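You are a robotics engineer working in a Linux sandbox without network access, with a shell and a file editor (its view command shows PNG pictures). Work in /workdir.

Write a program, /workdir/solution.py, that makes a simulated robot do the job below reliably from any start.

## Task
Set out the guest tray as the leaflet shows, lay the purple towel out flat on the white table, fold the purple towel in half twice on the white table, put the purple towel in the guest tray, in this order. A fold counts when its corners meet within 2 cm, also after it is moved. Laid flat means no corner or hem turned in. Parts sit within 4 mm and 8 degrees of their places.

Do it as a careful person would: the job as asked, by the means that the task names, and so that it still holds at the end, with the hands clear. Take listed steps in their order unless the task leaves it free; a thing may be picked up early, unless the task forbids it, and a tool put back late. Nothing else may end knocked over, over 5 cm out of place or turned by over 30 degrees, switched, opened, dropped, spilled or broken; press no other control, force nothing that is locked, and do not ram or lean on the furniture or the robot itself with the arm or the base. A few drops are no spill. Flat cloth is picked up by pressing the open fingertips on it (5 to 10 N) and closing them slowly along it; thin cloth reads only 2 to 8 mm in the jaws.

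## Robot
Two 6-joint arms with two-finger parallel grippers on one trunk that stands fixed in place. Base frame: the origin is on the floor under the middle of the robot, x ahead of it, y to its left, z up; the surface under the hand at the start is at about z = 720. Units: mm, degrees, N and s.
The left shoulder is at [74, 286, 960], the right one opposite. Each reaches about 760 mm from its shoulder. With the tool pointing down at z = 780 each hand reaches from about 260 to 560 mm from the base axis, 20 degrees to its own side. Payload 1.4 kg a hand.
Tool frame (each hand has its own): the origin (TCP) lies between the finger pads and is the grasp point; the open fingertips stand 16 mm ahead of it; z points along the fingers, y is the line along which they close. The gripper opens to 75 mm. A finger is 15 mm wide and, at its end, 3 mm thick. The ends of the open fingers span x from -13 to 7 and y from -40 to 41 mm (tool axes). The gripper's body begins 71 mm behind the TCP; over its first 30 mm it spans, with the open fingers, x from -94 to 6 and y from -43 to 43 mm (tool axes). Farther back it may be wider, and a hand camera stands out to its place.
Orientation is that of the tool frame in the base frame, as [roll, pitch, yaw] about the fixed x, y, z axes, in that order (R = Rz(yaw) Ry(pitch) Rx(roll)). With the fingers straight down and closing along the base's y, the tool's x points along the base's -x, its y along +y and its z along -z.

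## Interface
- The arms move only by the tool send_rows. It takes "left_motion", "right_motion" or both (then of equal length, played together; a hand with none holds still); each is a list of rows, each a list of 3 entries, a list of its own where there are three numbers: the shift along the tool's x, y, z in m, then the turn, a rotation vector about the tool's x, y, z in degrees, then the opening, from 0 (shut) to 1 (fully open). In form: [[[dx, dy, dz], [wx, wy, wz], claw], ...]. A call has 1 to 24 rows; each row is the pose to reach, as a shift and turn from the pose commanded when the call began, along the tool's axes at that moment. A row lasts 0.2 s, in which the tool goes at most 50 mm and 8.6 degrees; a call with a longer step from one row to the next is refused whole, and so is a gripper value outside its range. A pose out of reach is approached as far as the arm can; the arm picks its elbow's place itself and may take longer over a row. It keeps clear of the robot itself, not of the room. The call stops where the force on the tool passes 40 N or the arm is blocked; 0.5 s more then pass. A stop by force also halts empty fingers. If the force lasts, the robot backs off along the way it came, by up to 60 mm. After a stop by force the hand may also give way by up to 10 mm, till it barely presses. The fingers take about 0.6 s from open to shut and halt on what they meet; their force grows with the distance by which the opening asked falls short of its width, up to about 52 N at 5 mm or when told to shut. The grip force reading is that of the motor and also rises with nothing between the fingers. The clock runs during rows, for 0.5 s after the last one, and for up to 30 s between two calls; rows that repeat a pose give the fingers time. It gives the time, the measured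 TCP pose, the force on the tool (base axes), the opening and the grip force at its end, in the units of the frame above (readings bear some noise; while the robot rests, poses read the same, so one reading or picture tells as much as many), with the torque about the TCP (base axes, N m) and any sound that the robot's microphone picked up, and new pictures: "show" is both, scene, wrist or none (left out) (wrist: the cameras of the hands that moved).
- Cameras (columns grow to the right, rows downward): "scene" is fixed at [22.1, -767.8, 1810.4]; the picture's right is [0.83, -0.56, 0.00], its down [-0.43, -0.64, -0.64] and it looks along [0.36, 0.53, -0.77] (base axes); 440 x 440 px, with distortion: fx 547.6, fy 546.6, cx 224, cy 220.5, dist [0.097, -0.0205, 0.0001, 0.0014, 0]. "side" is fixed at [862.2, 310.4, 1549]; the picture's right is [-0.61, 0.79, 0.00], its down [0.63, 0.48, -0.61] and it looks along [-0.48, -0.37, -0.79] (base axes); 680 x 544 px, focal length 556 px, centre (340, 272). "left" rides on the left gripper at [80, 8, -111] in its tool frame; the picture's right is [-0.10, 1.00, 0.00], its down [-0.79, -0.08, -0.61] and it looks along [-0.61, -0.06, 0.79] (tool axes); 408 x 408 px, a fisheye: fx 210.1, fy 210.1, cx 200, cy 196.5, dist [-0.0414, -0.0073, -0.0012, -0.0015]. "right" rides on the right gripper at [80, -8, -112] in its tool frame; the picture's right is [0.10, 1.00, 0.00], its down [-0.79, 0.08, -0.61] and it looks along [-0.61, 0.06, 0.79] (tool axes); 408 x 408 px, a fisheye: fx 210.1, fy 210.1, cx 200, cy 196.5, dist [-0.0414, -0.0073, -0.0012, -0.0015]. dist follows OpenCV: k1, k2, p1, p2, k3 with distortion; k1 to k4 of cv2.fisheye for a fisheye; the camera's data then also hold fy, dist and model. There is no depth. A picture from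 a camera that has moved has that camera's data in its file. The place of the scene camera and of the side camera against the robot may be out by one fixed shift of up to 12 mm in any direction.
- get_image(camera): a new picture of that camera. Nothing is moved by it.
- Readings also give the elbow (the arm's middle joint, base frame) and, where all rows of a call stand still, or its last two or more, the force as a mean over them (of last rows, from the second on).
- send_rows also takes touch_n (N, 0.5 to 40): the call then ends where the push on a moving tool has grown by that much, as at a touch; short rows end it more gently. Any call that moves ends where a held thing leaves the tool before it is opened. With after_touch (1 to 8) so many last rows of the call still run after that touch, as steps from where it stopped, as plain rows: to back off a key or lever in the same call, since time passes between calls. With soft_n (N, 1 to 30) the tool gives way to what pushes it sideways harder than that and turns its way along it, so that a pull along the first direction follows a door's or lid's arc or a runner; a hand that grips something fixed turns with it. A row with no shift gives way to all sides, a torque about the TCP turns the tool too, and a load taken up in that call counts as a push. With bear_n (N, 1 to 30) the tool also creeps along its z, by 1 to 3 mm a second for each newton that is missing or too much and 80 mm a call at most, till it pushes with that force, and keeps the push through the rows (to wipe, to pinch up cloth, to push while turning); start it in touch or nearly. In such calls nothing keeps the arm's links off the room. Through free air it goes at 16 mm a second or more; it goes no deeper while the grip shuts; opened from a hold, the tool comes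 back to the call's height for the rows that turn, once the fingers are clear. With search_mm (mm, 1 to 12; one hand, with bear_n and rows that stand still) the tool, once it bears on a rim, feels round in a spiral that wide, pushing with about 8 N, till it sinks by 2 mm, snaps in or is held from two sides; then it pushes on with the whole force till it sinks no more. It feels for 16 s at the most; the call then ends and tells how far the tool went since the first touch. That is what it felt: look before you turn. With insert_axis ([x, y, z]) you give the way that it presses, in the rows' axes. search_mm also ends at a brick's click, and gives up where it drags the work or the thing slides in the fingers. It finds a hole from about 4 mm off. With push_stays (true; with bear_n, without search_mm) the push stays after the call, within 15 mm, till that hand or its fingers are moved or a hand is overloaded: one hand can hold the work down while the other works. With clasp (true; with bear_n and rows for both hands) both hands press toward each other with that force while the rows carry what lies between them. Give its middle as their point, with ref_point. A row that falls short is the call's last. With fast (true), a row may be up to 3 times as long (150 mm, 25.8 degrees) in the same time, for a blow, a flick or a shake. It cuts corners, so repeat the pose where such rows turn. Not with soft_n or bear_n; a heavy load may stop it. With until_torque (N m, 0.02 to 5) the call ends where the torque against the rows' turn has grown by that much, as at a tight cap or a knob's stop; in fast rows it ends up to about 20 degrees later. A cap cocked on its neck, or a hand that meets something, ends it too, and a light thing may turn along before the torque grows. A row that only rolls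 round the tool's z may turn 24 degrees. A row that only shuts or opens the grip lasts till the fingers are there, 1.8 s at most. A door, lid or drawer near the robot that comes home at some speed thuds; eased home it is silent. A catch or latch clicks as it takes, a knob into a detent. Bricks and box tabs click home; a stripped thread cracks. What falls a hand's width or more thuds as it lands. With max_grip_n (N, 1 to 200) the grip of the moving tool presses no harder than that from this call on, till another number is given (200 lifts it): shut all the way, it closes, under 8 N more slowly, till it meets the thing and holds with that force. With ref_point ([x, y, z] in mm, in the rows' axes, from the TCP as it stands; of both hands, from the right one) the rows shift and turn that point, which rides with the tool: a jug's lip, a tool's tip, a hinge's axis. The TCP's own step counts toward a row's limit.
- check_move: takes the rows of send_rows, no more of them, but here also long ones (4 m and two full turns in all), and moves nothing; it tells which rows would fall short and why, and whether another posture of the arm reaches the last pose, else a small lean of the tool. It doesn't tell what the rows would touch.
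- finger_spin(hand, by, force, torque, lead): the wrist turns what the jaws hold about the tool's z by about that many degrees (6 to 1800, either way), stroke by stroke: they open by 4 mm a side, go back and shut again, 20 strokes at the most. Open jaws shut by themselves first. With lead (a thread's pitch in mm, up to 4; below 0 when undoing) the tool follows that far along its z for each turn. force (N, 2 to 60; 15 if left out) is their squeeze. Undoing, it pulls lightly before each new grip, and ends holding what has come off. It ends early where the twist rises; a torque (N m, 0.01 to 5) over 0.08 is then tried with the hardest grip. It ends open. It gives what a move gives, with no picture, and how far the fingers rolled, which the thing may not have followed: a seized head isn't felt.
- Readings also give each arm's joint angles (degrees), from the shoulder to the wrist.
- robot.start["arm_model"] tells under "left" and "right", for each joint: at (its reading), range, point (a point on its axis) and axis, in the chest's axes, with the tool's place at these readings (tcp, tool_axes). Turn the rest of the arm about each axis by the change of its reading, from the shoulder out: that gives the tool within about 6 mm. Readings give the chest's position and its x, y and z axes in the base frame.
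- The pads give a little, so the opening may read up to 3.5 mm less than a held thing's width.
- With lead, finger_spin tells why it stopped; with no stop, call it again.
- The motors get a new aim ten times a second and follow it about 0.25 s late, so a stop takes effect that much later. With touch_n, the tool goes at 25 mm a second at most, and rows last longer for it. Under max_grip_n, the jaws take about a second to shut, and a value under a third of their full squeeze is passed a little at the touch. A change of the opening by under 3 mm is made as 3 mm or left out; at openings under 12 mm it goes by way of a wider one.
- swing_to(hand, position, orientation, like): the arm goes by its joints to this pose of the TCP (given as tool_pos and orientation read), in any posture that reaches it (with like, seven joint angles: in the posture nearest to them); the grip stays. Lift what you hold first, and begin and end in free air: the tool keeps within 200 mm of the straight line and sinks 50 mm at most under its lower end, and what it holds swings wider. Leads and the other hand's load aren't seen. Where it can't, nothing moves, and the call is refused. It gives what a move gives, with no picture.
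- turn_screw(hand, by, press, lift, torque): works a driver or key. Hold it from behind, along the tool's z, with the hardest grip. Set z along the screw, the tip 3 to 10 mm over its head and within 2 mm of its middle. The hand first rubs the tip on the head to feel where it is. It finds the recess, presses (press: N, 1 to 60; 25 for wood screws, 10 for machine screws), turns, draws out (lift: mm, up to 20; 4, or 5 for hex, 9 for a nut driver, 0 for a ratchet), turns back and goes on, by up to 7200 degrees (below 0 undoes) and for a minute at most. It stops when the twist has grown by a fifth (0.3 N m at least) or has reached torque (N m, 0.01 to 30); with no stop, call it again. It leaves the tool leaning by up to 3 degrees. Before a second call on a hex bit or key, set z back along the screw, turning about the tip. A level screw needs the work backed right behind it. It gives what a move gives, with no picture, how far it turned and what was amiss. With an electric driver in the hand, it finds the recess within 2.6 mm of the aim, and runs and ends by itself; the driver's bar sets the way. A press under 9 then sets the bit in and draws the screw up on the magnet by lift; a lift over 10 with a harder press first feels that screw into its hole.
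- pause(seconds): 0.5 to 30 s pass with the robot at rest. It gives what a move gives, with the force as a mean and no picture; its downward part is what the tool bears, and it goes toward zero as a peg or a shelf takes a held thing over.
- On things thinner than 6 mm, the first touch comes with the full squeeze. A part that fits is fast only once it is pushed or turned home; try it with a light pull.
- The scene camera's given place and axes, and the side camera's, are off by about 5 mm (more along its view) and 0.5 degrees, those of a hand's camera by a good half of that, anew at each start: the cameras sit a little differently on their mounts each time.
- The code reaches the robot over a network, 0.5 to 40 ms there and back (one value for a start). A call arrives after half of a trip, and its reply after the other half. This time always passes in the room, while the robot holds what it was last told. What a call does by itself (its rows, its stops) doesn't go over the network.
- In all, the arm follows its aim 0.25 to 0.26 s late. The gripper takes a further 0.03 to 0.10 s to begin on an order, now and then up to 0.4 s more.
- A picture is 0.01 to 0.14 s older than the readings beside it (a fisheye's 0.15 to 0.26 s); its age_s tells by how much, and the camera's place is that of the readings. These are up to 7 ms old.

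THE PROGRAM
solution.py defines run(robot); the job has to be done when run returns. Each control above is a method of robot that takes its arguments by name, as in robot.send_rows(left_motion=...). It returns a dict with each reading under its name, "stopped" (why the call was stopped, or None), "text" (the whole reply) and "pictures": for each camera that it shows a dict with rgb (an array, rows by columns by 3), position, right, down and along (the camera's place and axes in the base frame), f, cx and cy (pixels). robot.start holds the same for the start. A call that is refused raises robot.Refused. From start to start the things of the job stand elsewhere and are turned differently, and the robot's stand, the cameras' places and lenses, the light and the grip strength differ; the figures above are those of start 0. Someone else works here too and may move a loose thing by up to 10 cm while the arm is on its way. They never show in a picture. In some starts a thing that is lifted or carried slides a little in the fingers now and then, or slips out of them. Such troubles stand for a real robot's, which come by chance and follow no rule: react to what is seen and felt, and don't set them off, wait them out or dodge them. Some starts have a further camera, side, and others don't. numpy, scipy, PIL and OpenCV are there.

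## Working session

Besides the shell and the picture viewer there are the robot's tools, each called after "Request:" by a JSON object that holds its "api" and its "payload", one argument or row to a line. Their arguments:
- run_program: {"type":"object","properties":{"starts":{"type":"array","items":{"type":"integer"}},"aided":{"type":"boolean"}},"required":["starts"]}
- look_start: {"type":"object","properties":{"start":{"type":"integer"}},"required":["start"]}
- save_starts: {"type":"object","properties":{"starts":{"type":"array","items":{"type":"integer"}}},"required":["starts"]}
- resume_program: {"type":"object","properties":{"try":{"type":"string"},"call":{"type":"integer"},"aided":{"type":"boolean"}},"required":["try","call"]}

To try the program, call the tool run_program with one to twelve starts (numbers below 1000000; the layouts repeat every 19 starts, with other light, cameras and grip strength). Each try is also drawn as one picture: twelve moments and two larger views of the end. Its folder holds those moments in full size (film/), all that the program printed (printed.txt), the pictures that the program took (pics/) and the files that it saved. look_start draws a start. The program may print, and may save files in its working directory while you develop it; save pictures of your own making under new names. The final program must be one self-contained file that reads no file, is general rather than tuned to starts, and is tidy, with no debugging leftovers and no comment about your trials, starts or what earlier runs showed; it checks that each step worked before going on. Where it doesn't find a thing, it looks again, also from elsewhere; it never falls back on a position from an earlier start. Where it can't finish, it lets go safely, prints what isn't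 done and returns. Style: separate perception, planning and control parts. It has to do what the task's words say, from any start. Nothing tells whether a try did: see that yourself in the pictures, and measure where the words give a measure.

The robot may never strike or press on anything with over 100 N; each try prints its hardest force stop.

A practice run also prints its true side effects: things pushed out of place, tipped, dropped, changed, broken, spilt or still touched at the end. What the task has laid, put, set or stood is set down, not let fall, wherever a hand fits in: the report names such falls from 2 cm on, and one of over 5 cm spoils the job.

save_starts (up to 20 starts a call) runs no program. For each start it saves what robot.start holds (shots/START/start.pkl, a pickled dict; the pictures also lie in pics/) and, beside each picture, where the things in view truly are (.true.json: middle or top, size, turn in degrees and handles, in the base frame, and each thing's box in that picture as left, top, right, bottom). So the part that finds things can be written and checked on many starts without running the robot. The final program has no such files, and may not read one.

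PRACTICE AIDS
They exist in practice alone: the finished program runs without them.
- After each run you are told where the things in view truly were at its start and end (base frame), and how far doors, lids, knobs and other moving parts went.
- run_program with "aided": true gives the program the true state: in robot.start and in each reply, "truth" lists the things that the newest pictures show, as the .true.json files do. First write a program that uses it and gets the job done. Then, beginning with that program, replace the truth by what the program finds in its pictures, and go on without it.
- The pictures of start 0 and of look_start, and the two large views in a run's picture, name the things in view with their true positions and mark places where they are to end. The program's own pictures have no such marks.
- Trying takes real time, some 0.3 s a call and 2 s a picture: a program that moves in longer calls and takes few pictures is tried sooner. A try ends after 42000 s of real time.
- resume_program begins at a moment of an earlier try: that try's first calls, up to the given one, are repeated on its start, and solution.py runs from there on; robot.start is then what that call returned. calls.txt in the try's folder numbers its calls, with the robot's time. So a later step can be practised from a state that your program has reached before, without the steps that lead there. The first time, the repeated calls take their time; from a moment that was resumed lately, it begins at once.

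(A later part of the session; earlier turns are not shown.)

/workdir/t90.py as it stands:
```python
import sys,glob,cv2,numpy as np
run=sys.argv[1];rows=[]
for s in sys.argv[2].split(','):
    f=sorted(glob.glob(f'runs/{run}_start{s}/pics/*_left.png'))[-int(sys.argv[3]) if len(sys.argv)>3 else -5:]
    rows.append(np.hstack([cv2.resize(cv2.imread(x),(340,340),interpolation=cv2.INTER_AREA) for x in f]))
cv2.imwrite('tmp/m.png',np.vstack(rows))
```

Request:
{"api": "run_program", "payload": {
  "starts": [76,78,79,80,81,82,83,84,85,86,89,92],
  "aided": true
}}

```text
start 76: the program ran to its end; ended at 191 s after 130 calls; force stops 0; side effects: none; picture: runs/035_start76/film.png
truly, at the start (base frame, mm): small shampoo bottle middle [465.0, -385.0, 770.0], turned -83.0 degrees; small conditioner bottle middle [530.0, -315.0, 770.0], turned -84.0 degrees; small body wash bottle middle [530.0, -385.0, 770.0], turned -97.0 degrees; small lotion bottle middle [465.0, -315.0, 770.0], turned -97.0 degrees; china soap dish middle [375.0, -323.0, 736.0], turned -88.0 degrees; guest soap middle [290.0, -395.0, 739.0], turned -92.0 degrees; cotton pad jar middle [387.0, -403.0, 756.0], turned -90.0 degrees; wooden jar lid middle [278.0, -320.0, 737.0], turned -88.0 degrees; purple towel middle [584.0, 277.0, 733.0], its own corners [[713.0, 147.0, 727.0], [669.0, 414.0, 723.0], [427.0, 391.0, 725.0], [495.0, 143.0, 723.0]], 53% lying open; white table top [615.0, -260.0, 720.0], turned -90.0 degrees; guest tray top [405.0, -55.0, 734.0], turned -90.0 degrees; bamboo guest tray middle [405.0, -112.0, 741.0], turned -90.0 degrees; green work board middle [395.0, -190.0, 724.0], turned -90.0 degrees
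truly, at the end (base frame, mm): small shampoo bottle middle [465.0, -385.0, 770.0], turned -83.0 degrees; small conditioner bottle middle [530.0, -315.0, 770.0], turned -84.0 degrees; small body wash bottle middle [530.0, -385.0, 770.0], turned -97.0 degrees; small lotion bottle middle [465.0, -315.0, 770.0], turned -97.0 degrees; china soap dish middle [375.0, -323.0, 736.0], turned -88.0 degrees; guest soap middle [290.0, -395.0, 739.0], turned -92.0 degrees; cotton pad jar middle [387.0, -403.0, 756.0], turned -90.0 degrees; wooden jar lid middle [278.0, -320.0, 737.0], turned -88.0 degrees; purple towel middle [416.0, -52.0, 748.0], its own corners [[313.0, -110.0, 756.0], [301.0, -92.0, 737.0], [320.0, -112.0, 740.0], [323.0, -119.0, 745.0]], 26% lying open; white table top [615.0, -260.0, 720.0], turned -90.0 degrees; guest tray top [405.0, -55.0, 734.0], turned -90.0 degrees; bamboo guest tray middle [405.0, -112.0, 741.0], turned -90.0 degrees; green work board middle [395.0, -190.0, 724.0], turned -90.0 degrees; guest tray leaflet middle [755.0, -262.0, 853.0], turned -97.0 degrees

start 78: the program ran to its end; ended at 221 s after 156 calls; force stops 0; side effects: none; picture: runs/035_start78/film.png
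truly, at the start (base frame, mm): small shampoo bottle middle [415.0, -435.0, 770.0], turned -83.0 degrees; small conditioner bottle middle [488.0, -356.0, 770.0], turned -94.0 degrees; small body wash bottle middle [480.0, -435.0, 770.0], turned -97.0 degrees; small lotion bottle middle [415.0, -365.0, 770.0], turned -97.0 degrees; china soap dish middle [325.0, -373.0, 736.0], turned -88.0 degrees; guest soap middle [240.0, -445.0, 739.0], turned -92.0 degrees; cotton pad jar middle [354.0, -460.0, 756.0], turned -68.0 degrees; wooden jar lid middle [228.0, -370.0, 737.0], turned -88.0 degrees; purple towel middle [569.0, 234.0, 733.0], its own corners [[618.0, 57.0, 727.0], [711.0, 312.0, 723.0], [489.0, 411.0, 725.0], [426.0, 160.0, 723.0]], 54% lying open; white table top [565.0, -310.0, 720.0], turned -90.0 degrees; guest tray top [355.0, -105.0, 734.0], turned -90.0 degrees; bamboo guest tray middle [355.0, -162.0, 741.0], turned -90.0 degrees; green work board middle [345.0, -240.0, 724.0], turned -90.0 degrees
truly, at the end (base frame, mm): small shampoo bottle middle [415.0, -435.0, 770.0], turned -83.0 degrees; small conditioner bottle middle [488.0, -356.0, 770.0], turned -94.0 degrees; small body wash bottle middle [480.0, -435.0, 770.0], turned -97.0 degrees; small lotion bottle middle [415.0, -365.0, 770.0], turned -97.0 degrees; china soap dish middle [325.0, -373.0, 736.0], turned -88.0 degrees; guest soap middle [240.0, -445.0, 739.0], turned -92.0 degrees; cotton pad jar middle [354.0, -460.0, 756.0], turned -68.0 degrees; wooden jar lid middle [228.0, -370.0, 737.0], turned -88.0 degrees; purple towel middle [355.0, -98.0, 751.0], its own corners [[280.0, -175.0, 757.0], [246.0, -144.0, 737.0], [276.0, -174.0, 737.0], [280.0, -171.0, 745.0]],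 23% lying open; white table top [565.0, -310.0, 720.0], turned -90.0 degrees; guest tray top [355.0, -105.0, 734.0], turned -90.0 degrees; bamboo guest tray middle [355.0, -162.0, 741.0], turned -90.0 degrees; green work board middle [345.0, -240.0, 724.0], turned -90.0 degrees; guest tray leaflet middle [666.0, -341.0, 853.0], turned -91.0 degrees

start 79: the program ran to its end; ended at 217 s after 148 calls; force stops 0; side effects: none; picture: runs/035_start79/film.png
truly, at the start (base frame, mm): small shampoo bottle middle [415.0, -535.0, 770.0], turned -83.0 degrees; small conditioner bottle middle [472.0, -473.0, 770.0], turned -117.0 degrees; small body wash bottle middle [494.0, -548.0, 770.0], turned 58.0 degrees; small lotion bottle middle [415.0, -465.0, 770.0], turned -97.0 degrees; china soap dish middle [325.0, -473.0, 736.0], turned -88.0 degrees; guest soap middle [240.0, -545.0, 739.0], turned -92.0 degrees; cotton pad jar middle [308.0, -548.0, 756.0], turned 90.0 degrees; wooden jar lid middle [228.0, -470.0, 737.0], turned -88.0 degrees; purple towel middle [564.0, 101.0, 733.0], its own corners [[630.0, -70.0, 727.0], [698.0, 193.0, 723.0], [467.0, 269.0, 725.0], [429.0, 14.0, 723.0]], 54% lying open; white table top [565.0, -410.0, 720.0], turned -90.0 degrees; guest tray top [355.0, -205.0, 734.0], turned -90.0 degrees; green work board middle [345.0, -340.0, 724.0], turned -90.0 degrees; bamboo guest tray middle [355.0, -262.0, 741.0], turned -90.0 degrees
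truly, at the end (base frame, mm): small shampoo bottle middle [415.0, -535.0, 770.0], turned -83.0 degrees; small conditioner bottle middle [472.0, -473.0, 770.0], turned -117.0 degrees; small body wash bottle middle [494.0, -548.0, 770.0], turned 58.0 degrees; small lotion bottle middle [415.0, -465.0, 770.0], turned -97.0 degrees; china soap dish middle [325.0, -473.0, 736.0], turned -88.0 degrees; guest soap middle [240.0, -545.0, 739.0], turned -92.0 degrees; cotton pad jar middle [308.0, -548.0, 756.0], turned 90.0 degrees; wooden jar lid middle [228.0, -470.0, 737.0], turned -88.0 degrees; purple towel middle [352.0, -201.0, 750.0], its own corners [[271.0, -272.0, 757.0], [253.0, -267.0, 737.0], [275.0, -284.0, 743.0], [269.0, -266.0, 749.0]], 24% lying open; white table top [565.0, -410.0, 720.0], turned -90.0 degrees; guest tray top [355.0, -205.0, 734.0], turned -90.0 degrees; bamboo guest tray middle [355.0, -262.0, 741.0], turned -90.0 degrees; green work board middle [345.0, -340.0, 724.0], turned -90.0 degrees; guest tray leaflet middle [680.0, -424.0, 853.0], turned -94.0 degrees

start 80: the program ran to its end; ended at 204 s after 144 calls; force stops 0; side effects: none; picture: runs/035_start80/film.png
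truly, at the start (base frame, mm): small shampoo bottle middle [416.0, -413.0, 770.0], turned -79.0 degrees; small conditioner bottle middle [493.0, -369.0, 770.0], turned -118.0 degrees; small body wash bottle middle [480.0, -435.0, 770.0], turned -97.0 degrees; small lotion bottle middle [415.0, -365.0, 770.0], turned -97.0 degrees; china soap dish middle [325.0, -373.0, 736.0], turned -88.0 degrees; guest soap middle [240.0, -445.0, 739.0], turned -92.0 degrees; cotton pad jar middle [337.0, -453.0, 756.0], turned -90.0 degrees; wooden jar lid middle [228.0, -370.0, 737.0], turned -88.0 degrees; purple towel middle [539.0, 226.0, 733.0], its own corners [[567.0, 45.0, 727.0], [689.0, 288.0, 723.0], [479.0, 411.0, 725.0], [389.0, 170.0, 723.0]], 54% lying open; white table top [565.0, -310.0, 720.0], turned -90.0 degrees; guest tray top [355.0, -105.0, 734.0], turned -90.0 degrees; green work board middle [345.0, -240.0, 724.0], turned -90.0 degrees; bamboo guest tray middle [355.0, -162.0, 741.0], turned -90.0 degrees; guest tray leaflet middle [692.0, -210.0, 853.0], turned -85.0 degrees
truly, at the end (base frame, mm): small shampoo bottle middle [416.0, -413.0, 770.0], turned -79.0 degrees; small conditioner bottle middle [493.0, -369.0, 770.0], turned -118.0 degrees; small body wash bottle middle [480.0, -435.0, 770.0], turned -97.0 degrees; small lotion bottle middle [415.0, -365.0, 770.0], turned -97.0 degrees; china soap dish middle [325.0, -373.0, 736.0], turned -88.0 degrees; guest soap middle [240.0, -445.0, 739.0], turned -92.0 degrees; cotton pad jar middle [337.0, -453.0, 756.0], turned -90.0 degrees; wooden jar lid middle [228.0, -370.0, 737.0], turned -88.0 degrees; purple towel middle [342.0, -95.0, 748.0], its own corners [[238.0, -158.0, 755.0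], [236.0, -131.0, 737.0], [246.0, -156.0, 738.0], [240.0, -153.0, 745.0]], 26% lying open; white table top [565.0, -310.0, 720.0], turned -90.0 degrees; guest tray top [355.0, -105.0, 734.0], turned -90.0 degrees; bamboo guest tray middle [355.0, -162.0, 741.0], turned -90.0 degrees; green work board middle [345.0, -240.0, 724.0], turned -90.0 degrees; guest tray leaflet middle [692.0, -210.0, 853.0], turned -85.0 degrees

start 81: the program ran to its end; ended at 209 s after 142 calls; force stops 0; side effects: none; picture: runs/035_start81/film.png
truly, at the start (base frame, mm): small shampoo bottle middle [412.0, -472.0, 770.0], turned -106.0 degrees; small conditioner bottle middle [480.0, -415.0, 770.0], turned -84.0 degrees; small body wash bottle middle [480.0, -485.0, 770.0], turned -97.0 degrees; small lotion bottle middle [415.0, -415.0, 770.0], turned -97.0 degrees; china soap dish middle [325.0, -423.0, 736.0], turned -88.0 degrees; guest soap middle [240.0, -495.0, 739.0], turned -92.0 degrees; cotton pad jar middle [337.0, -503.0, 756.0], turned -90.0 degrees; wooden jar lid middle [228.0, -420.0, 737.0], turned -88.0 degrees; purple towel middle [529.0, 171.0, 733.0], its own corners [[549.0, -11.0, 727.0], [681.0, 226.0, 723.0], [477.0, 359.0, 725.0], [376.0, 121.0, 723.0]], 54% lying open; white table top [565.0, -360.0, 720.0], turned -90.0 degrees; guest tray top [355.0, -155.0, 734.0], turned -90.0 degrees; bamboo guest tray middle [355.0, -212.0, 741.0], turned -90.0 degrees; green work board middle [345.0, -290.0, 724.0], turned -90.0 degrees
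truly, at the end (base frame, mm): small shampoo bottle middle [412.0, -472.0, 770.0], turned -106.0 degrees; small conditioner bottle middle [480.0, -415.0, 770.0], turned -84.0 degrees; small body wash bottle middle [480.0, -485.0, 770.0], turned -97.0 degrees; small lotion bottle middle [415.0, -415.0, 770.0], turned -97.0 degrees; china soap dish middle [325.0, -423.0, 736.0], turned -88.0 degrees; guest soap middle [240.0, -495.0, 739.0], turned -92.0 degrees; cotton pad jar middle [337.0, -503.0, 756.0], turned -90.0 degrees; wooden jar lid middle [228.0, -420.0, 737.0], turned -88.0 degrees; purple towel middle [355.0, -152.0, 753.0], its own corners [[270.0, -214.0, 757.0], [256.0, -207.0, 737.0], [270.0, -223.0, 742.0], [270.0, -208.0, 750.0]], 23% lying open; white table top [565.0, -360.0, 720.0], turned -90.0 degrees; guest tray top [355.0, -155.0, 734.0], turned -90.0 degrees; bamboo guest tray middle [355.0, -212.0, 741.0], turned -90.0 degrees; green work board middle [345.0, -290.0, 724.0], turned -90.0 degrees; guest tray leaflet middle [673.0, -268.0, 853.0], turned -99.0 degrees

start 82: the program ran to its end; ended at 202 s after 144 calls; force stops 0; side effects: none; picture: runs/035_start82/film.png
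truly, at the start (base frame, mm): small shampoo bottle middle [419.0, -410.0, 770.0], turned 89.0 degrees; small conditioner bottle middle [480.0, -365.0, 770.0], turned -84.0 degrees; small body wash bottle middle [480.0, -435.0, 770.0], turned -97.0 degrees; small lotion bottle middle [415.0, -365.0, 770.0], turned -97.0 degrees; china soap dish middle [325.0, -373.0, 736.0], turned -88.0 degrees; guest soap middle [240.0, -445.0, 739.0], turned -92.0 degrees; cotton pad jar middle [352.0, -469.0, 756.0], turned -22.0 degrees; wooden jar lid middle [228.0, -370.0, 737.0], turned -88.0 degrees; purple towel middle [524.0, 222.0, 733.0], its own corners [[579.0, 47.0, 727.0], [663.0, 305.0, 723.0], [438.0, 396.0, 725.0], [384.0, 144.0, 723.0]], 54% lying open; white table top [565.0, -310.0, 720.0], turned -90.0 degrees; guest tray top [355.0, -105.0, 734.0], turned -90.0 degrees; bamboo guest tray middle [355.0, -162.0, 741.0], turned -90.0 degrees; green work board middle [345.0, -240.0, 724.0], turned -90.0 degrees
truly, at the end (base frame, mm): small shampoo bottle middle [419.0, -410.0, 770.0], turned 89.0 degrees; small conditioner bottle middle [480.0, -365.0, 770.0], turned -84.0 degrees; small body wash bottle middle [480.0, -435.0, 770.0], turned -97.0 degrees; small lotion bottle middle [415.0, -365.0, 770.0], turned -97.0 degrees; china soap dish middle [325.0, -373.0, 736.0], turned -88.0 degrees; guest soap middle [240.0, -445.0, 739.0], turned -92.0 degrees; cotton pad jar middle [352.0, -469.0, 756.0], turned -22.0 degrees; wooden jar lid middle [228.0, -370.0, 737.0], turned -88.0 degrees; purple towel middle [352.0, -90.0, 752.0], its own corners [[283.0, -165.0, 758.0], [248.0, -147.0, 737.0], [273.0, -166.0, 739.0], [281.0, -159.0, 748.0]], 24%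 lying open; white table top [565.0, -310.0, 720.0], turned -90.0 degrees; guest tray top [355.0, -105.0, 734.0], turned -90.0 degrees; bamboo guest tray middle [355.0, -162.0, 741.0], turned -90.0 degrees; green work board middle [345.0, -240.0, 724.0], turned -90.0 degrees; guest tray leaflet middle [678.0, -303.0, 853.0], turned -97.0 degrees

start 83: the program ran to its end; ended at 209 s after 145 calls; force stops 0; side effects: none; picture: runs/035_start83/film.png
truly, at the start (base frame, mm): small shampoo bottle middle [402.0, -365.0, 770.0], turned -173.0 degrees; small conditioner bottle middle [480.0, -265.0, 770.0], turned -84.0 degrees; small body wash bottle middle [480.0, -335.0, 770.0], turned -97.0 degrees; small lotion bottle middle [415.0, -265.0, 770.0], turned -97.0 degrees; china soap dish middle [325.0, -273.0, 736.0], turned -88.0 degrees; guest soap middle [240.0, -345.0, 739.0], turned -92.0 degrees; cotton pad jar middle [337.0, -353.0, 756.0], turned -90.0 degrees; wooden jar lid middle [228.0, -270.0, 737.0], turned -88.0 degrees; purple towel middle [464.0, 329.0, 733.0], its own corners [[498.0, 149.0, 727.0], [612.0, 396.0, 723.0], [398.0, 512.0, 725.0], [316.0, 268.0, 723.0]], 54% lying open; white table top [565.0, -210.0, 720.0], turned -90.0 degrees; guest tray top [355.0, -5.0, 734.0], turned -90.0 degrees; green work board middle [345.0, -140.0, 724.0], turned -90.0 degrees; bamboo guest tray middle [355.0, -62.0, 741.0], turned -90.0 degrees; guest tray leaflet middle [671.0, -221.0, 853.0], turned -104.0 degrees
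truly, at the end (base frame, mm): small shampoo bottle middle [402.0, -365.0, 770.0], turned -173.0 degrees; small conditioner bottle middle [480.0, -265.0, 770.0], turned -84.0 degrees; small body wash bottle middle [480.0, -335.0, 770.0], turned -97.0 degrees; small lotion bottle middle [415.0, -265.0, 770.0], turned -97.0 degrees; china soap dish middle [325.0, -273.0, 736.0], turned -88.0 degrees; guest soap middle [240.0, -345.0, 739.0], turned -92.0 degrees; cotton pad jar middle [337.0, -353.0, 756.0], turned -90.0 degrees; wooden jar lid middle [228.0, -270.0, 737.0], turned -88.0 degrees; purple towel middle [337.0, 13.0, 751.0], its own corners [[273.0, -68.0, 756.0], [230.0, -24.0, 749.0], [238.0, -46.0, 739.0], [251.0, -50.0, 750.0]], 25% lying open; white table top [565.0, -210.0, 720.0], turned -90.0 degrees; guest tray top [355.0, -5.0, 734.0], turned -90.0 degrees; bamboo guest tray middle [355.0, -62.0, 741.0], turned -90.0 degrees; green work board middle [345.0, -140.0, 724.0], turned -90.0 degrees; guest tray leaflet middle [671.0, -221.0, 853.0], turned -104.0 degrees

start 84: the program ran to its end; ended at 216 s after 154 calls; force stops 0; side effects: none; picture: runs/035_start84/film.png
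truly, at the start (base frame, mm): small shampoo bottle middle [415.0, -435.0, 770.0], turned -83.0 degrees; small conditioner bottle middle [480.0, -365.0, 770.0], turned -84.0 degrees; small body wash bottle middle [480.0, -435.0, 770.0], turned -97.0 degrees; small lotion bottle middle [415.0, -365.0, 770.0], turned -97.0 degrees; china soap dish middle [325.0, -373.0, 736.0], turned -88.0 degrees; guest soap middle [266.0, -464.0, 739.0], turned 86.0 degrees; cotton pad jar middle [337.0, -453.0, 756.0], turned -90.0 degrees; wooden jar lid middle [228.0, -370.0, 737.0], turned -88.0 degrees; purple towel middle [510.0, 218.0, 733.0], its own corners [[566.0, 43.0, 727.0], [649.0, 301.0, 723.0], [423.0, 392.0, 725.0], [370.0, 139.0, 723.0]], 54% lying open; white table top [565.0, -310.0, 720.0], turned -90.0 degrees; guest tray top [355.0, -105.0, 734.0], turned -90.0 degrees; bamboo guest tray middle [355.0, -162.0, 741.0], turned -90.0 degrees; green work board middle [345.0, -240.0, 724.0], turned -90.0 degrees
truly, at the end (base frame, mm): small shampoo bottle middle [415.0, -435.0, 770.0], turned -83.0 degrees; small conditioner bottle middle [480.0, -365.0, 770.0], turned -84.0 degrees; small body wash bottle middle [480.0, -435.0, 770.0], turned -97.0 degrees; small lotion bottle middle [415.0, -365.0, 770.0], turned -97.0 degrees; china soap dish middle [325.0, -373.0, 736.0], turned -88.0 degrees; guest soap middle [266.0, -464.0, 739.0], turned 86.0 degrees; cotton pad jar middle [337.0, -453.0, 756.0], turned -90.0 degrees; wooden jar lid middle [228.0, -370.0, 737.0], turned -88.0 degrees; purple towel middle [347.0, -98.0, 747.0], its own corners [[245.0, -163.0, 757.0], [243.0, -146.0, 737.0], [250.0, -164.0, 737.0], [247.0, -167.0, 744.0]], 26%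 lying open; white table top [565.0, -310.0, 720.0], turned -90.0 degrees; guest tray top [355.0, -105.0, 734.0], turned -90.0 degrees; bamboo guest tray middle [355.0, -162.0, 741.0], turned -90.0 degrees; green work board middle [345.0, -240.0, 724.0], turned -90.0 degrees; guest tray leaflet middle [675.0, -307.0, 853.0], turned -103.0 degrees

start 85: the program ran to its end; ended at 208 s after 143 calls; force stops 0; side effects: none; picture: runs/035_start85/film.png
truly, at the start (base frame, mm): small shampoo bottle middle [515.0, -335.0, 770.0], turned -83.0 degrees; small conditioner bottle middle [580.0, -265.0, 770.0], turned -84.0 degrees; small body wash bottle middle [580.0, -335.0, 770.0], turned -97.0 degrees; small lotion bottle middle [515.0, -265.0, 770.0], turned -97.0 degrees; china soap dish middle [425.0, -273.0, 736.0], turned -88.0 degrees; guest soap middle [367.0, -366.0, 739.0], turned 102.0 degrees; cotton pad jar middle [437.0, -353.0, 756.0], turned -90.0 degrees; wooden jar lid middle [328.0, -270.0, 737.0], turned -88.0 degrees; purple towel middle [586.0, 359.0, 733.0], its own corners [[662.0, 192.0, 727.0], [714.0, 458.0, 723.0], [479.0, 522.0, 725.0], [456.0, 265.0, 723.0]], 54% lying open; white table top [665.0, -210.0, 720.0], turned -90.0 degrees; guest tray top [455.0, -5.0, 734.0], turned -90.0 degrees; bamboo guest tray middle [455.0, -62.0, 741.0], turned -90.0 degrees; green work board middle [445.0, -140.0, 724.0], turned -90.0 degrees
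truly, at the end (base frame, mm): small shampoo bottle middle [515.0, -335.0, 770.0], turned -83.0 degrees; small conditioner bottle middle [580.0, -265.0, 770.0], turned -84.0 degrees; small body wash bottle middle [580.0, -335.0, 770.0], turned -97.0 degrees; small lotion bottle middle [515.0, -265.0, 770.0], turned -97.0 degrees; china soap dish middle [425.0, -273.0, 736.0], turned -88.0 degrees; guest soap middle [367.0, -366.0, 739.0], turned 102.0 degrees; cotton pad jar middle [437.0, -353.0, 756.0], turned -90.0 degrees; wooden jar lid middle [328.0, -270.0, 737.0], turned -88.0 degrees; purple towel middle [457.0, 7.0, 752.0], its own corners [[387.0, -57.0, 759.0], [361.0, -43.0, 737.0], [368.0, -56.0, 742.0], [377.0, -66.0, 750.0]], 22% lying open; white table top [665.0, -210.0, 720.0], turned -90.0 degrees; guest tray top [455.0, -5.0, 734.0], turned -90.0 degrees; bamboo guest tray middle [455.0, -62.0, 741.0], turned -90.0 degrees; green work board middle [445.0, -140.0, 724.0], turned -90.0 degrees; guest tray leaflet middle [742.0, -105.0, 853.0], turned -89.0 degrees

start 86: the program ran to its end; ended at 204 s after 140 calls; force stops 0; side effects: none; picture: runs/035_start86/film.png
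truly, at the start (base frame, mm): small shampoo bottle middle [421.0, -505.0, 770.0], turned -33.0 degrees; small conditioner bottle middle [480.0, -415.0, 770.0], turned -84.0 degrees; small body wash bottle middle [480.0, -485.0, 770.0], turned -97.0 degrees; small lotion bottle middle [415.0, -415.0, 770.0], turned -97.0 degrees; china soap dish middle [325.0, -423.0, 736.0], turned -88.0 degrees; guest soap middle [240.0, -495.0, 739.0], turned -92.0 degrees; cotton pad jar middle [337.0, -503.0, 756.0], turned -90.0 degrees; wooden jar lid middle [228.0, -420.0, 737.0], turned -88.0 degrees; purple towel middle [490.0, 188.0, 733.0], its own corners [[517.0, 7.0, 727.0], [640.0, 249.0, 723.0], [431.0, 374.0, 725.0], [340.0, 132.0, 723.0]], 54% lying open; white table top [565.0, -360.0, 720.0], turned -90.0 degrees; guest tray top [355.0, -155.0, 734.0], turned -90.0 degrees; bamboo guest tray middle [355.0, -212.0, 741.0], turned -90.0 degrees; green work board middle [345.0, -290.0, 724.0], turned -90.0 degrees
truly, at the end (base frame, mm): small shampoo bottle middle [421.0, -505.0, 770.0], turned -33.0 degrees; small conditioner bottle middle [480.0, -415.0, 770.0], turned -84.0 degrees; small body wash bottle middle [480.0, -485.0, 770.0], turned -97.0 degrees; small lotion bottle middle [415.0, -415.0, 770.0], turned -97.0 degrees; china soap dish middle [325.0, -423.0, 736.0], turned -88.0 degrees; guest soap middle [240.0, -495.0, 739.0], turned -92.0 degrees; cotton pad jar middle [337.0, -503.0, 756.0], turned -90.0 degrees; wooden jar lid middle [228.0, -420.0, 737.0], turned -88.0 degrees; purple towel middle [343.0, -145.0, 751.0], its own corners [[267.0, -213.0, 758.0], [232.0, -188.0, 737.0], [249.0, -211.0, 739.0], [252.0, -201.0, 749.0]],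 24% lying open; white table top [565.0, -360.0, 720.0], turned -90.0 degrees; guest tray top [355.0, -155.0, 734.0], turned -90.0 degrees; bamboo guest tray middle [355.0, -212.0, 741.0], turned -90.0 degrees; green work board middle [345.0, -290.0, 724.0], turned -90.0 degrees; guest tray leaflet middle [639.0, -300.0, 853.0], turned -88.0 degrees

start 89: the program ran to its end; ended at 203 s after 145 calls; force stops 0; side effects: none; picture: runs/035_start89/film.png
truly, at the start (base frame, mm): small shampoo bottle middle [415.0, -435.0, 770.0], turned -83.0 degrees; small conditioner bottle middle [480.0, -365.0, 770.0], turned -84.0 degrees; small body wash bottle middle [486.0, -448.0, 770.0], turned 113.0 degrees; small lotion bottle middle [415.0, -365.0, 770.0], turned -97.0 degrees; china soap dish middle [325.0, -373.0, 736.0], turned -88.0 degrees; guest soap middle [240.0, -445.0, 739.0], turned -92.0 degrees; cotton pad jar middle [337.0, -453.0, 756.0], turned -90.0 degrees; wooden jar lid middle [228.0, -370.0, 737.0], turned -88.0 degrees; purple towel middle [470.0, 229.0, 733.0], its own corners [[501.0, 48.0, 727.0], [619.0, 293.0, 723.0], [407.0, 413.0, 725.0], [321.0, 170.0, 723.0]], 54% lying open; white table top [565.0, -310.0, 720.0], turned -90.0 degrees; guest tray top [355.0, -105.0, 734.0], turned -90.0 degrees; green work board middle [345.0, -240.0, 724.0], turned -90.0 degrees; bamboo guest tray middle [355.0, -162.0, 741.0], turned -90.0 degrees; guest tray leaflet middle [685.0, -329.0, 853.0], turned -79.0 degrees
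truly, at the end (base frame, mm): small shampoo bottle middle [415.0, -435.0, 770.0], turned -83.0 degrees; small conditioner bottle middle [480.0, -365.0, 770.0], turned -84.0 degrees; small body wash bottle middle [486.0, -448.0, 770.0], turned 113.0 degrees; small lotion bottle middle [415.0, -365.0, 770.0], turned -97.0 degrees; china soap dish middle [325.0, -373.0, 736.0], turned -88.0 degrees; guest soap middle [240.0, -445.0, 739.0], turned -92.0 degrees; cotton pad jar middle [337.0, -453.0, 756.0], turned -90.0 degrees; wooden jar lid middle [228.0, -370.0, 737.0], turned -88.0 degrees; purple towel middle [361.0, -100.0, 753.0], its own corners [[281.0, -163.0, 758.0], [267.0, -155.0, 737.0], [271.0, -166.0, 741.0], [282.0, -159.0, 750.0]], 23% lying open; white table top [565.0, -310.0, 720.0], turned -90.0 degrees; guest tray top [355.0, -105.0, 734.0], turned -90.0 degrees; bamboo guest tray middle [355.0, -162.0, 741.0], turned -90.0 degrees; green work board middle [345.0, -240.0, 724.0], turned -90.0 degrees; guest tray leaflet middle [685.0, -329.0, 853.0], turned -79.0 degrees

start 92: the program ran to its end; ended at 202 s after 143 calls; force stops 0; side effects: none; picture: runs/035_start92/film.png
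truly, at the start (base frame, mm): small shampoo bottle middle [415.0, -335.0, 770.0], turned -83.0 degrees; small conditioner bottle middle [494.0, -282.0, 770.0], turned -4.0 degrees; small body wash bottle middle [480.0, -335.0, 770.0], turned -97.0 degrees; small lotion bottle middle [415.0, -265.0, 770.0], turned -97.0 degrees; china soap dish middle [325.0, -273.0, 736.0], turned -88.0 degrees; guest soap middle [240.0, -345.0, 739.0], turned -92.0 degrees; cotton pad jar middle [337.0, -353.0, 756.0], turned -90.0 degrees; wooden jar lid middle [228.0, -270.0, 737.0], turned -88.0 degrees; purple towel middle [537.0, 313.0, 733.0], its own corners [[638.0, 160.0, 727.0], [647.0, 431.0, 723.0], [405.0, 456.0, 725.0], [424.0, 199.0, 723.0]], 55% lying open; white table top [565.0, -210.0, 720.0], turned -90.0 degrees; guest tray top [355.0, -5.0, 734.0], turned -90.0 degrees; bamboo guest tray middle [355.0, -62.0, 741.0], turned -90.0 degrees; green work board middle [345.0, -140.0, 724.0], turned -90.0 degrees
truly, at the end (base frame, mm): small shampoo bottle middle [415.0, -335.0, 770.0], turned -83.0 degrees; small conditioner bottle middle [494.0, -282.0, 770.0], turned -4.0 degrees; small body wash bottle middle [480.0, -335.0, 770.0], turned -97.0 degrees; small lotion bottle middle [415.0, -265.0, 770.0], turned -97.0 degrees; china soap dish middle [325.0, -273.0, 736.0], turned -88.0 degrees; guest soap middle [240.0, -345.0, 739.0], turned -92.0 degrees; cotton pad jar middle [337.0, -353.0, 756.0], turned -90.0 degrees; wooden jar lid middle [228.0, -270.0, 737.0], turned -88.0 degrees; purple towel middle [349.0, 11.0, 748.0], its own corners [[255.0, -54.0, 757.0], [248.0, -38.0, 737.0], [251.0, -54.0, 739.0], [250.0, -55.0, 749.0]], 25% lying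 open; white table top [565.0, -210.0, 720.0], turned -90.0 degrees; guest tray top [355.0, -5.0, 734.0], turned -90.0 degrees; bamboo guest tray middle [355.0, -62.0, 741.0], turned -90.0 degrees; green work board middle [345.0, -140.0, 724.0], turned -90.0 degrees; guest tray leaflet middle [700.0, -156.0, 853.0], turned -93.0 degrees
```

```bash
cd /workdir; python t45.py 035 FOLD2,END | sed 's/, */,/g' | cut -c1-200; for s in 76 78 83 80 84; do echo == $s; grep -hE " (tuck|tilted|held|over|mid|down|spread) |END|FOLD2" runs/035_start$s/out.txt | tail -8 | cut -d' ' -f4- | cut -c1-160; done; python t90.py 035 76,78,83,84 7
```

```text
(u hemward,v outward,z) bottom to top
(-1,-8,36,30,20,0.6,20,0,180,215) 80 w4.1/6.0 1:[2,-1,5|-3,23,11] w7.5/7.0 F[0,3,6|3,-7,11|6,-3,23]=10 E[-10,25,1|-4,22,8|-2,27,18]=27
(-1,-8,36,30,20,0.6,20,0,180,215) 84 w7.2/3.0 1:[5,2,5|-5,18,12] w6.5/4.6,8.4 F[2,6,5|-5,10,12|-1,6,22]=11 E[-7,18,0|-4,21,7|-2,17,20]=21
(-1,-8,36,30,20,0.6,20,0,180,215) 92 w3.9/2.9 1:[0,3,5|-4,16,11] w8.5/6.6 F[-1,7,5|-9,5,13|-9,7,25]=11 E[-3,16,2|-2,17,12|-7,16,20]=17
(-1,28,28,28,20,1.2,34,20,163,190) 76 w6.2/6.8 1:[1,-3,6|1,26,12] w6.8/7.6 F[2,-1,5|3,2,11|2,-2,23]=4 E[-19,20,3|-22,27,8|-12,18,19]=35
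(-1,28,28,28,20,1.2,34,20,163,190) 81 w4.0/7.2 1:[4,-8,5|-1,30,13] w7.9/6.8 F[4,-6,5|3,-22,13|10,-23,18]=25 E[-15,16,5|-14,1,13|-15,7,20]=22
(-1,28,28,28,20,1.2,34,20,163,190) 89 w3.8/7.0 1:[5,0,5|2,22,10] w6.5/8.6 F[4,3,5|-2,-5,11|-4,-3,26]=10 E[-4,11,4|-16,4,13|-14,8,21]=16
(-1,28,42,28,20,1.2,34,20,163,190) 78 w3.9/3.1 1:[2,0,6|1,30,13] w8.4/8.7 F[0,3,5|-1,-4,11|-2,-2,26]=7 E[-31,30,0|-35,27,8|-34,31,20]=46
(-1,28,42,28,20,1.2,34,20,163,190) 82 w4.2/2.8 1:[-1,-5,6|-4,26,12] w8.4/7.8 F[-3,3,5|-9,-4,12|-8,0,25]=10 E[-25,18,3|-33,11,11|-36,18,21]=40
(-1,28,42,28,20,1.2,34,20,163,190) 85 w7.3/7.9 1:[-1,2,6|-1,15,12] w6.2/9.0 F[-3,6,5|-4,8,13|-11,1,26]=11 E[-7,13,5|-16,23,13|-26,14,22]=30
(-1,28,55,24,22,1.2,34,20,163,190) 79 w6.8/4.0 1:[1,-3,10|1,38,13] w6.5/8.3 F[0,1,7|0,-14,12|-4,-5,29]=15 E[-22,17,6|-16,-1,12|-18,5,20]=28
(-1,28,55,24,22,1.2,34,20,163,190) 83 w8.1/3.0 1:[-1,-3,6|6,28,11] w8.7/10.8 F[-3,2,6|-2,-7,13|-8,7,27]=15 E[-8,22,-10|-21,27,0|-43,44,6]=62
(-1,28,55,24,22,1.2,34,20,163,190) 86 w7.6/3.0 1:[-2,2,6|-3,25,13] w8.7/8.4 F[-3,7,5|-6,4,11|-9,10,24]=13 E[-17,23,2|-20,13,12|-35,25,21]=43
== 76
tuck [405,230,731] 26.7 [-2,4,13] TRUE [[461,112,747],[464,113,723],[463,111,728],[465,111,734]] 0.2
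#112 t=165.9 stopped in row 7 (left hand): the held thing left the tool; the commanded pose is now the  
tilted [410,226,738] 20.0 [-1,2,3] [28,-45,-85] TRUE [[470,113,746],[471,113,723],[470,112,728],[473,113,734]] 0.2
held [403,222,748] 14.6 TRUE [[472,118,746],[472,115,723],[472,115,729],[475,117,734]] 0.19
over [255,-47,946] 13.8 TRUE [[211,-124,856],[252,-103,804],[240,-119,832],[229,-127,846]] 0.11
down [425,-49,763] 13.8 [-3,2,1] TRUE [[318,-121,755],[301,-103,737],[322,-119,740],[325,-126,745]] 0.21
spread [453,-51,750] [-4,1,6] |
TOWEL END [[313, -110, 756], [301, -92, 737], [320, -112, 740], [323, -119, 745]] sides [28 27  9 17] top 782.0 open 0.26
== 78
#135 t=190.8 stopped in row 8 (left hand): the held thing left the tool; the commanded pose is now the  
tuck [404,172,730] 26.9 [1,4,13] TRUE [[468,63,747],[469,62,723],[472,62,728],[466,63,734]] 0.2
tilted [405,168,736] 20.7 [-1,2,6] [14,-66,-74] TRUE [[476,61,747],[476,57,723],[479,56,728],[474,59,734]] 0.2
held [408,165,750] 14.3 TRUE [[482,64,745],[476,56,723],[482,58,728],[478,62,734]] 0.18
over [201,-98,949] 12.9 TRUE [[152,-174,862],[195,-139,797],[183,-171,832],[170,-167,844]] 0.09
down [376,-103,765] 13.2 [-2,2,2] TRUE [[273,-179,756],[240,-147,737],[270,-176,737],[274,-174,745]] 0.2
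spread [404,-99,749] [-3,2,6] |
TOWEL END [[280, -175, 757], [246, -144, 737], [277, -174, 737], [281, -171, 745]] sides [50 43  9 12] top 786.0 open 0.23
== 83
TOWEL FOLD2 [[469, 172, 750], [462, 164, 723], [464, 167, 729], [455, 166, 736]] sides [29  7 11 20] top 765.0 open 0.26
tuck [421,299,731] 22.5 [0,4,8] TRUE [[473,187,749],[466,176,723],[468,178,729],[458,177,737]] 0.2
tilted [418,295,741] 21.6 [-1,0,6] [-5,-81,-59] TRUE [[472,180,749],[461,164,723],[463,166,729],[454,166,737]] 0.21
held [421,294,752] 11.4 TRUE [[477,185,747],[461,161,723],[463,164,729],[458,166,737]] 0.2
over [202,3,946] 9.6 TRUE [[163,-62,838],[193,-20,772],[183,-39,790],[173,-42,810]] 0.09
down [377,3,765] 9.6 [-2,1,2] TRUE [[269,-67,757],[230,-24,752],[238,-47,741],[249,-51,751]] 0.22
spread [403,1,750] [-3,0,8] |
TOWEL END [[273, -68, 756], [230, -24, 750], [238, -46, 740], [251, -51, 750]] sides [61 25 17 28] top 785.0 open 0.25
== 80
tuck [412,209,728] 28.2 [-1,1,10] TRUE [[467,49,745],[471,55,723],[473,54,729],[464,52,734]] 0.23
#126 t=178.6 stopped in row 7 (left hand): the held thing left the tool; the commanded pose is now the  
tilted [409,220,729] 18.4 [0,0,2] [30,-63,-71] TRUE [[468,56,745],[471,61,723],[474,60,729],[464,58,735]] 0.24
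held [416,222,750] 10.9 TRUE [[466,62,745],[470,65,723],[473,65,729],[463,63,735]] 0.23
over [218,-98,972] 9.9 TRUE [[189,-165,820],[227,-128,783],[215,-154,804],[206,-156,813]] 0.08
down [406,-97,765] 9.9 [-3,2,0] TRUE [[250,-158,755],[248,-132,737],[260,-156,738],[254,-153,746]] 0.23
spread [426,-100,747] [-3,2,5] |
TOWEL END [[238, -158, 755], [236, -131, 737], [246, -156, 738], [240, -153, 745]] sides [32 26  9 11] top 780.0 open 0.26
== 84
tuck [392,225,726] 27.7 [0,0,11] TRUE [[468,82,745],[462,82,723],[467,80,728],[471,87,735]] 0.23
#136 t=191.0 stopped in row 7 (left hand): the held thing left the tool; the commanded pose is now the  
tilted [389,237,728] 19.4 [0,-1,2] [28,-63,-72] TRUE [[466,93,745],[460,88,723],[465,86,728],[469,94,735]] 0.23
held [393,240,748] 12.2 TRUE [[467,101,745],[460,95,723],[465,93,728],[469,100,735]] 0.23
over [219,-101,972] 11.8 TRUE [[179,-167,836],[220,-147,799],[209,-165,813],[199,-169,824]] 0.08
down [405,-99,759] 11.4 [-2,2,1] TRUE [[259,-165,756],[258,-148,737],[265,-165,737],[262,-168,744]] 0.22
spread [421,-98,746] [-3,1,4] |
TOWEL END [[245, -163, 757], [243, -146, 737], [250, -164, 737], [247, -167, 744]] sides [26 19  8 13] top 776.0 open 0.26
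```

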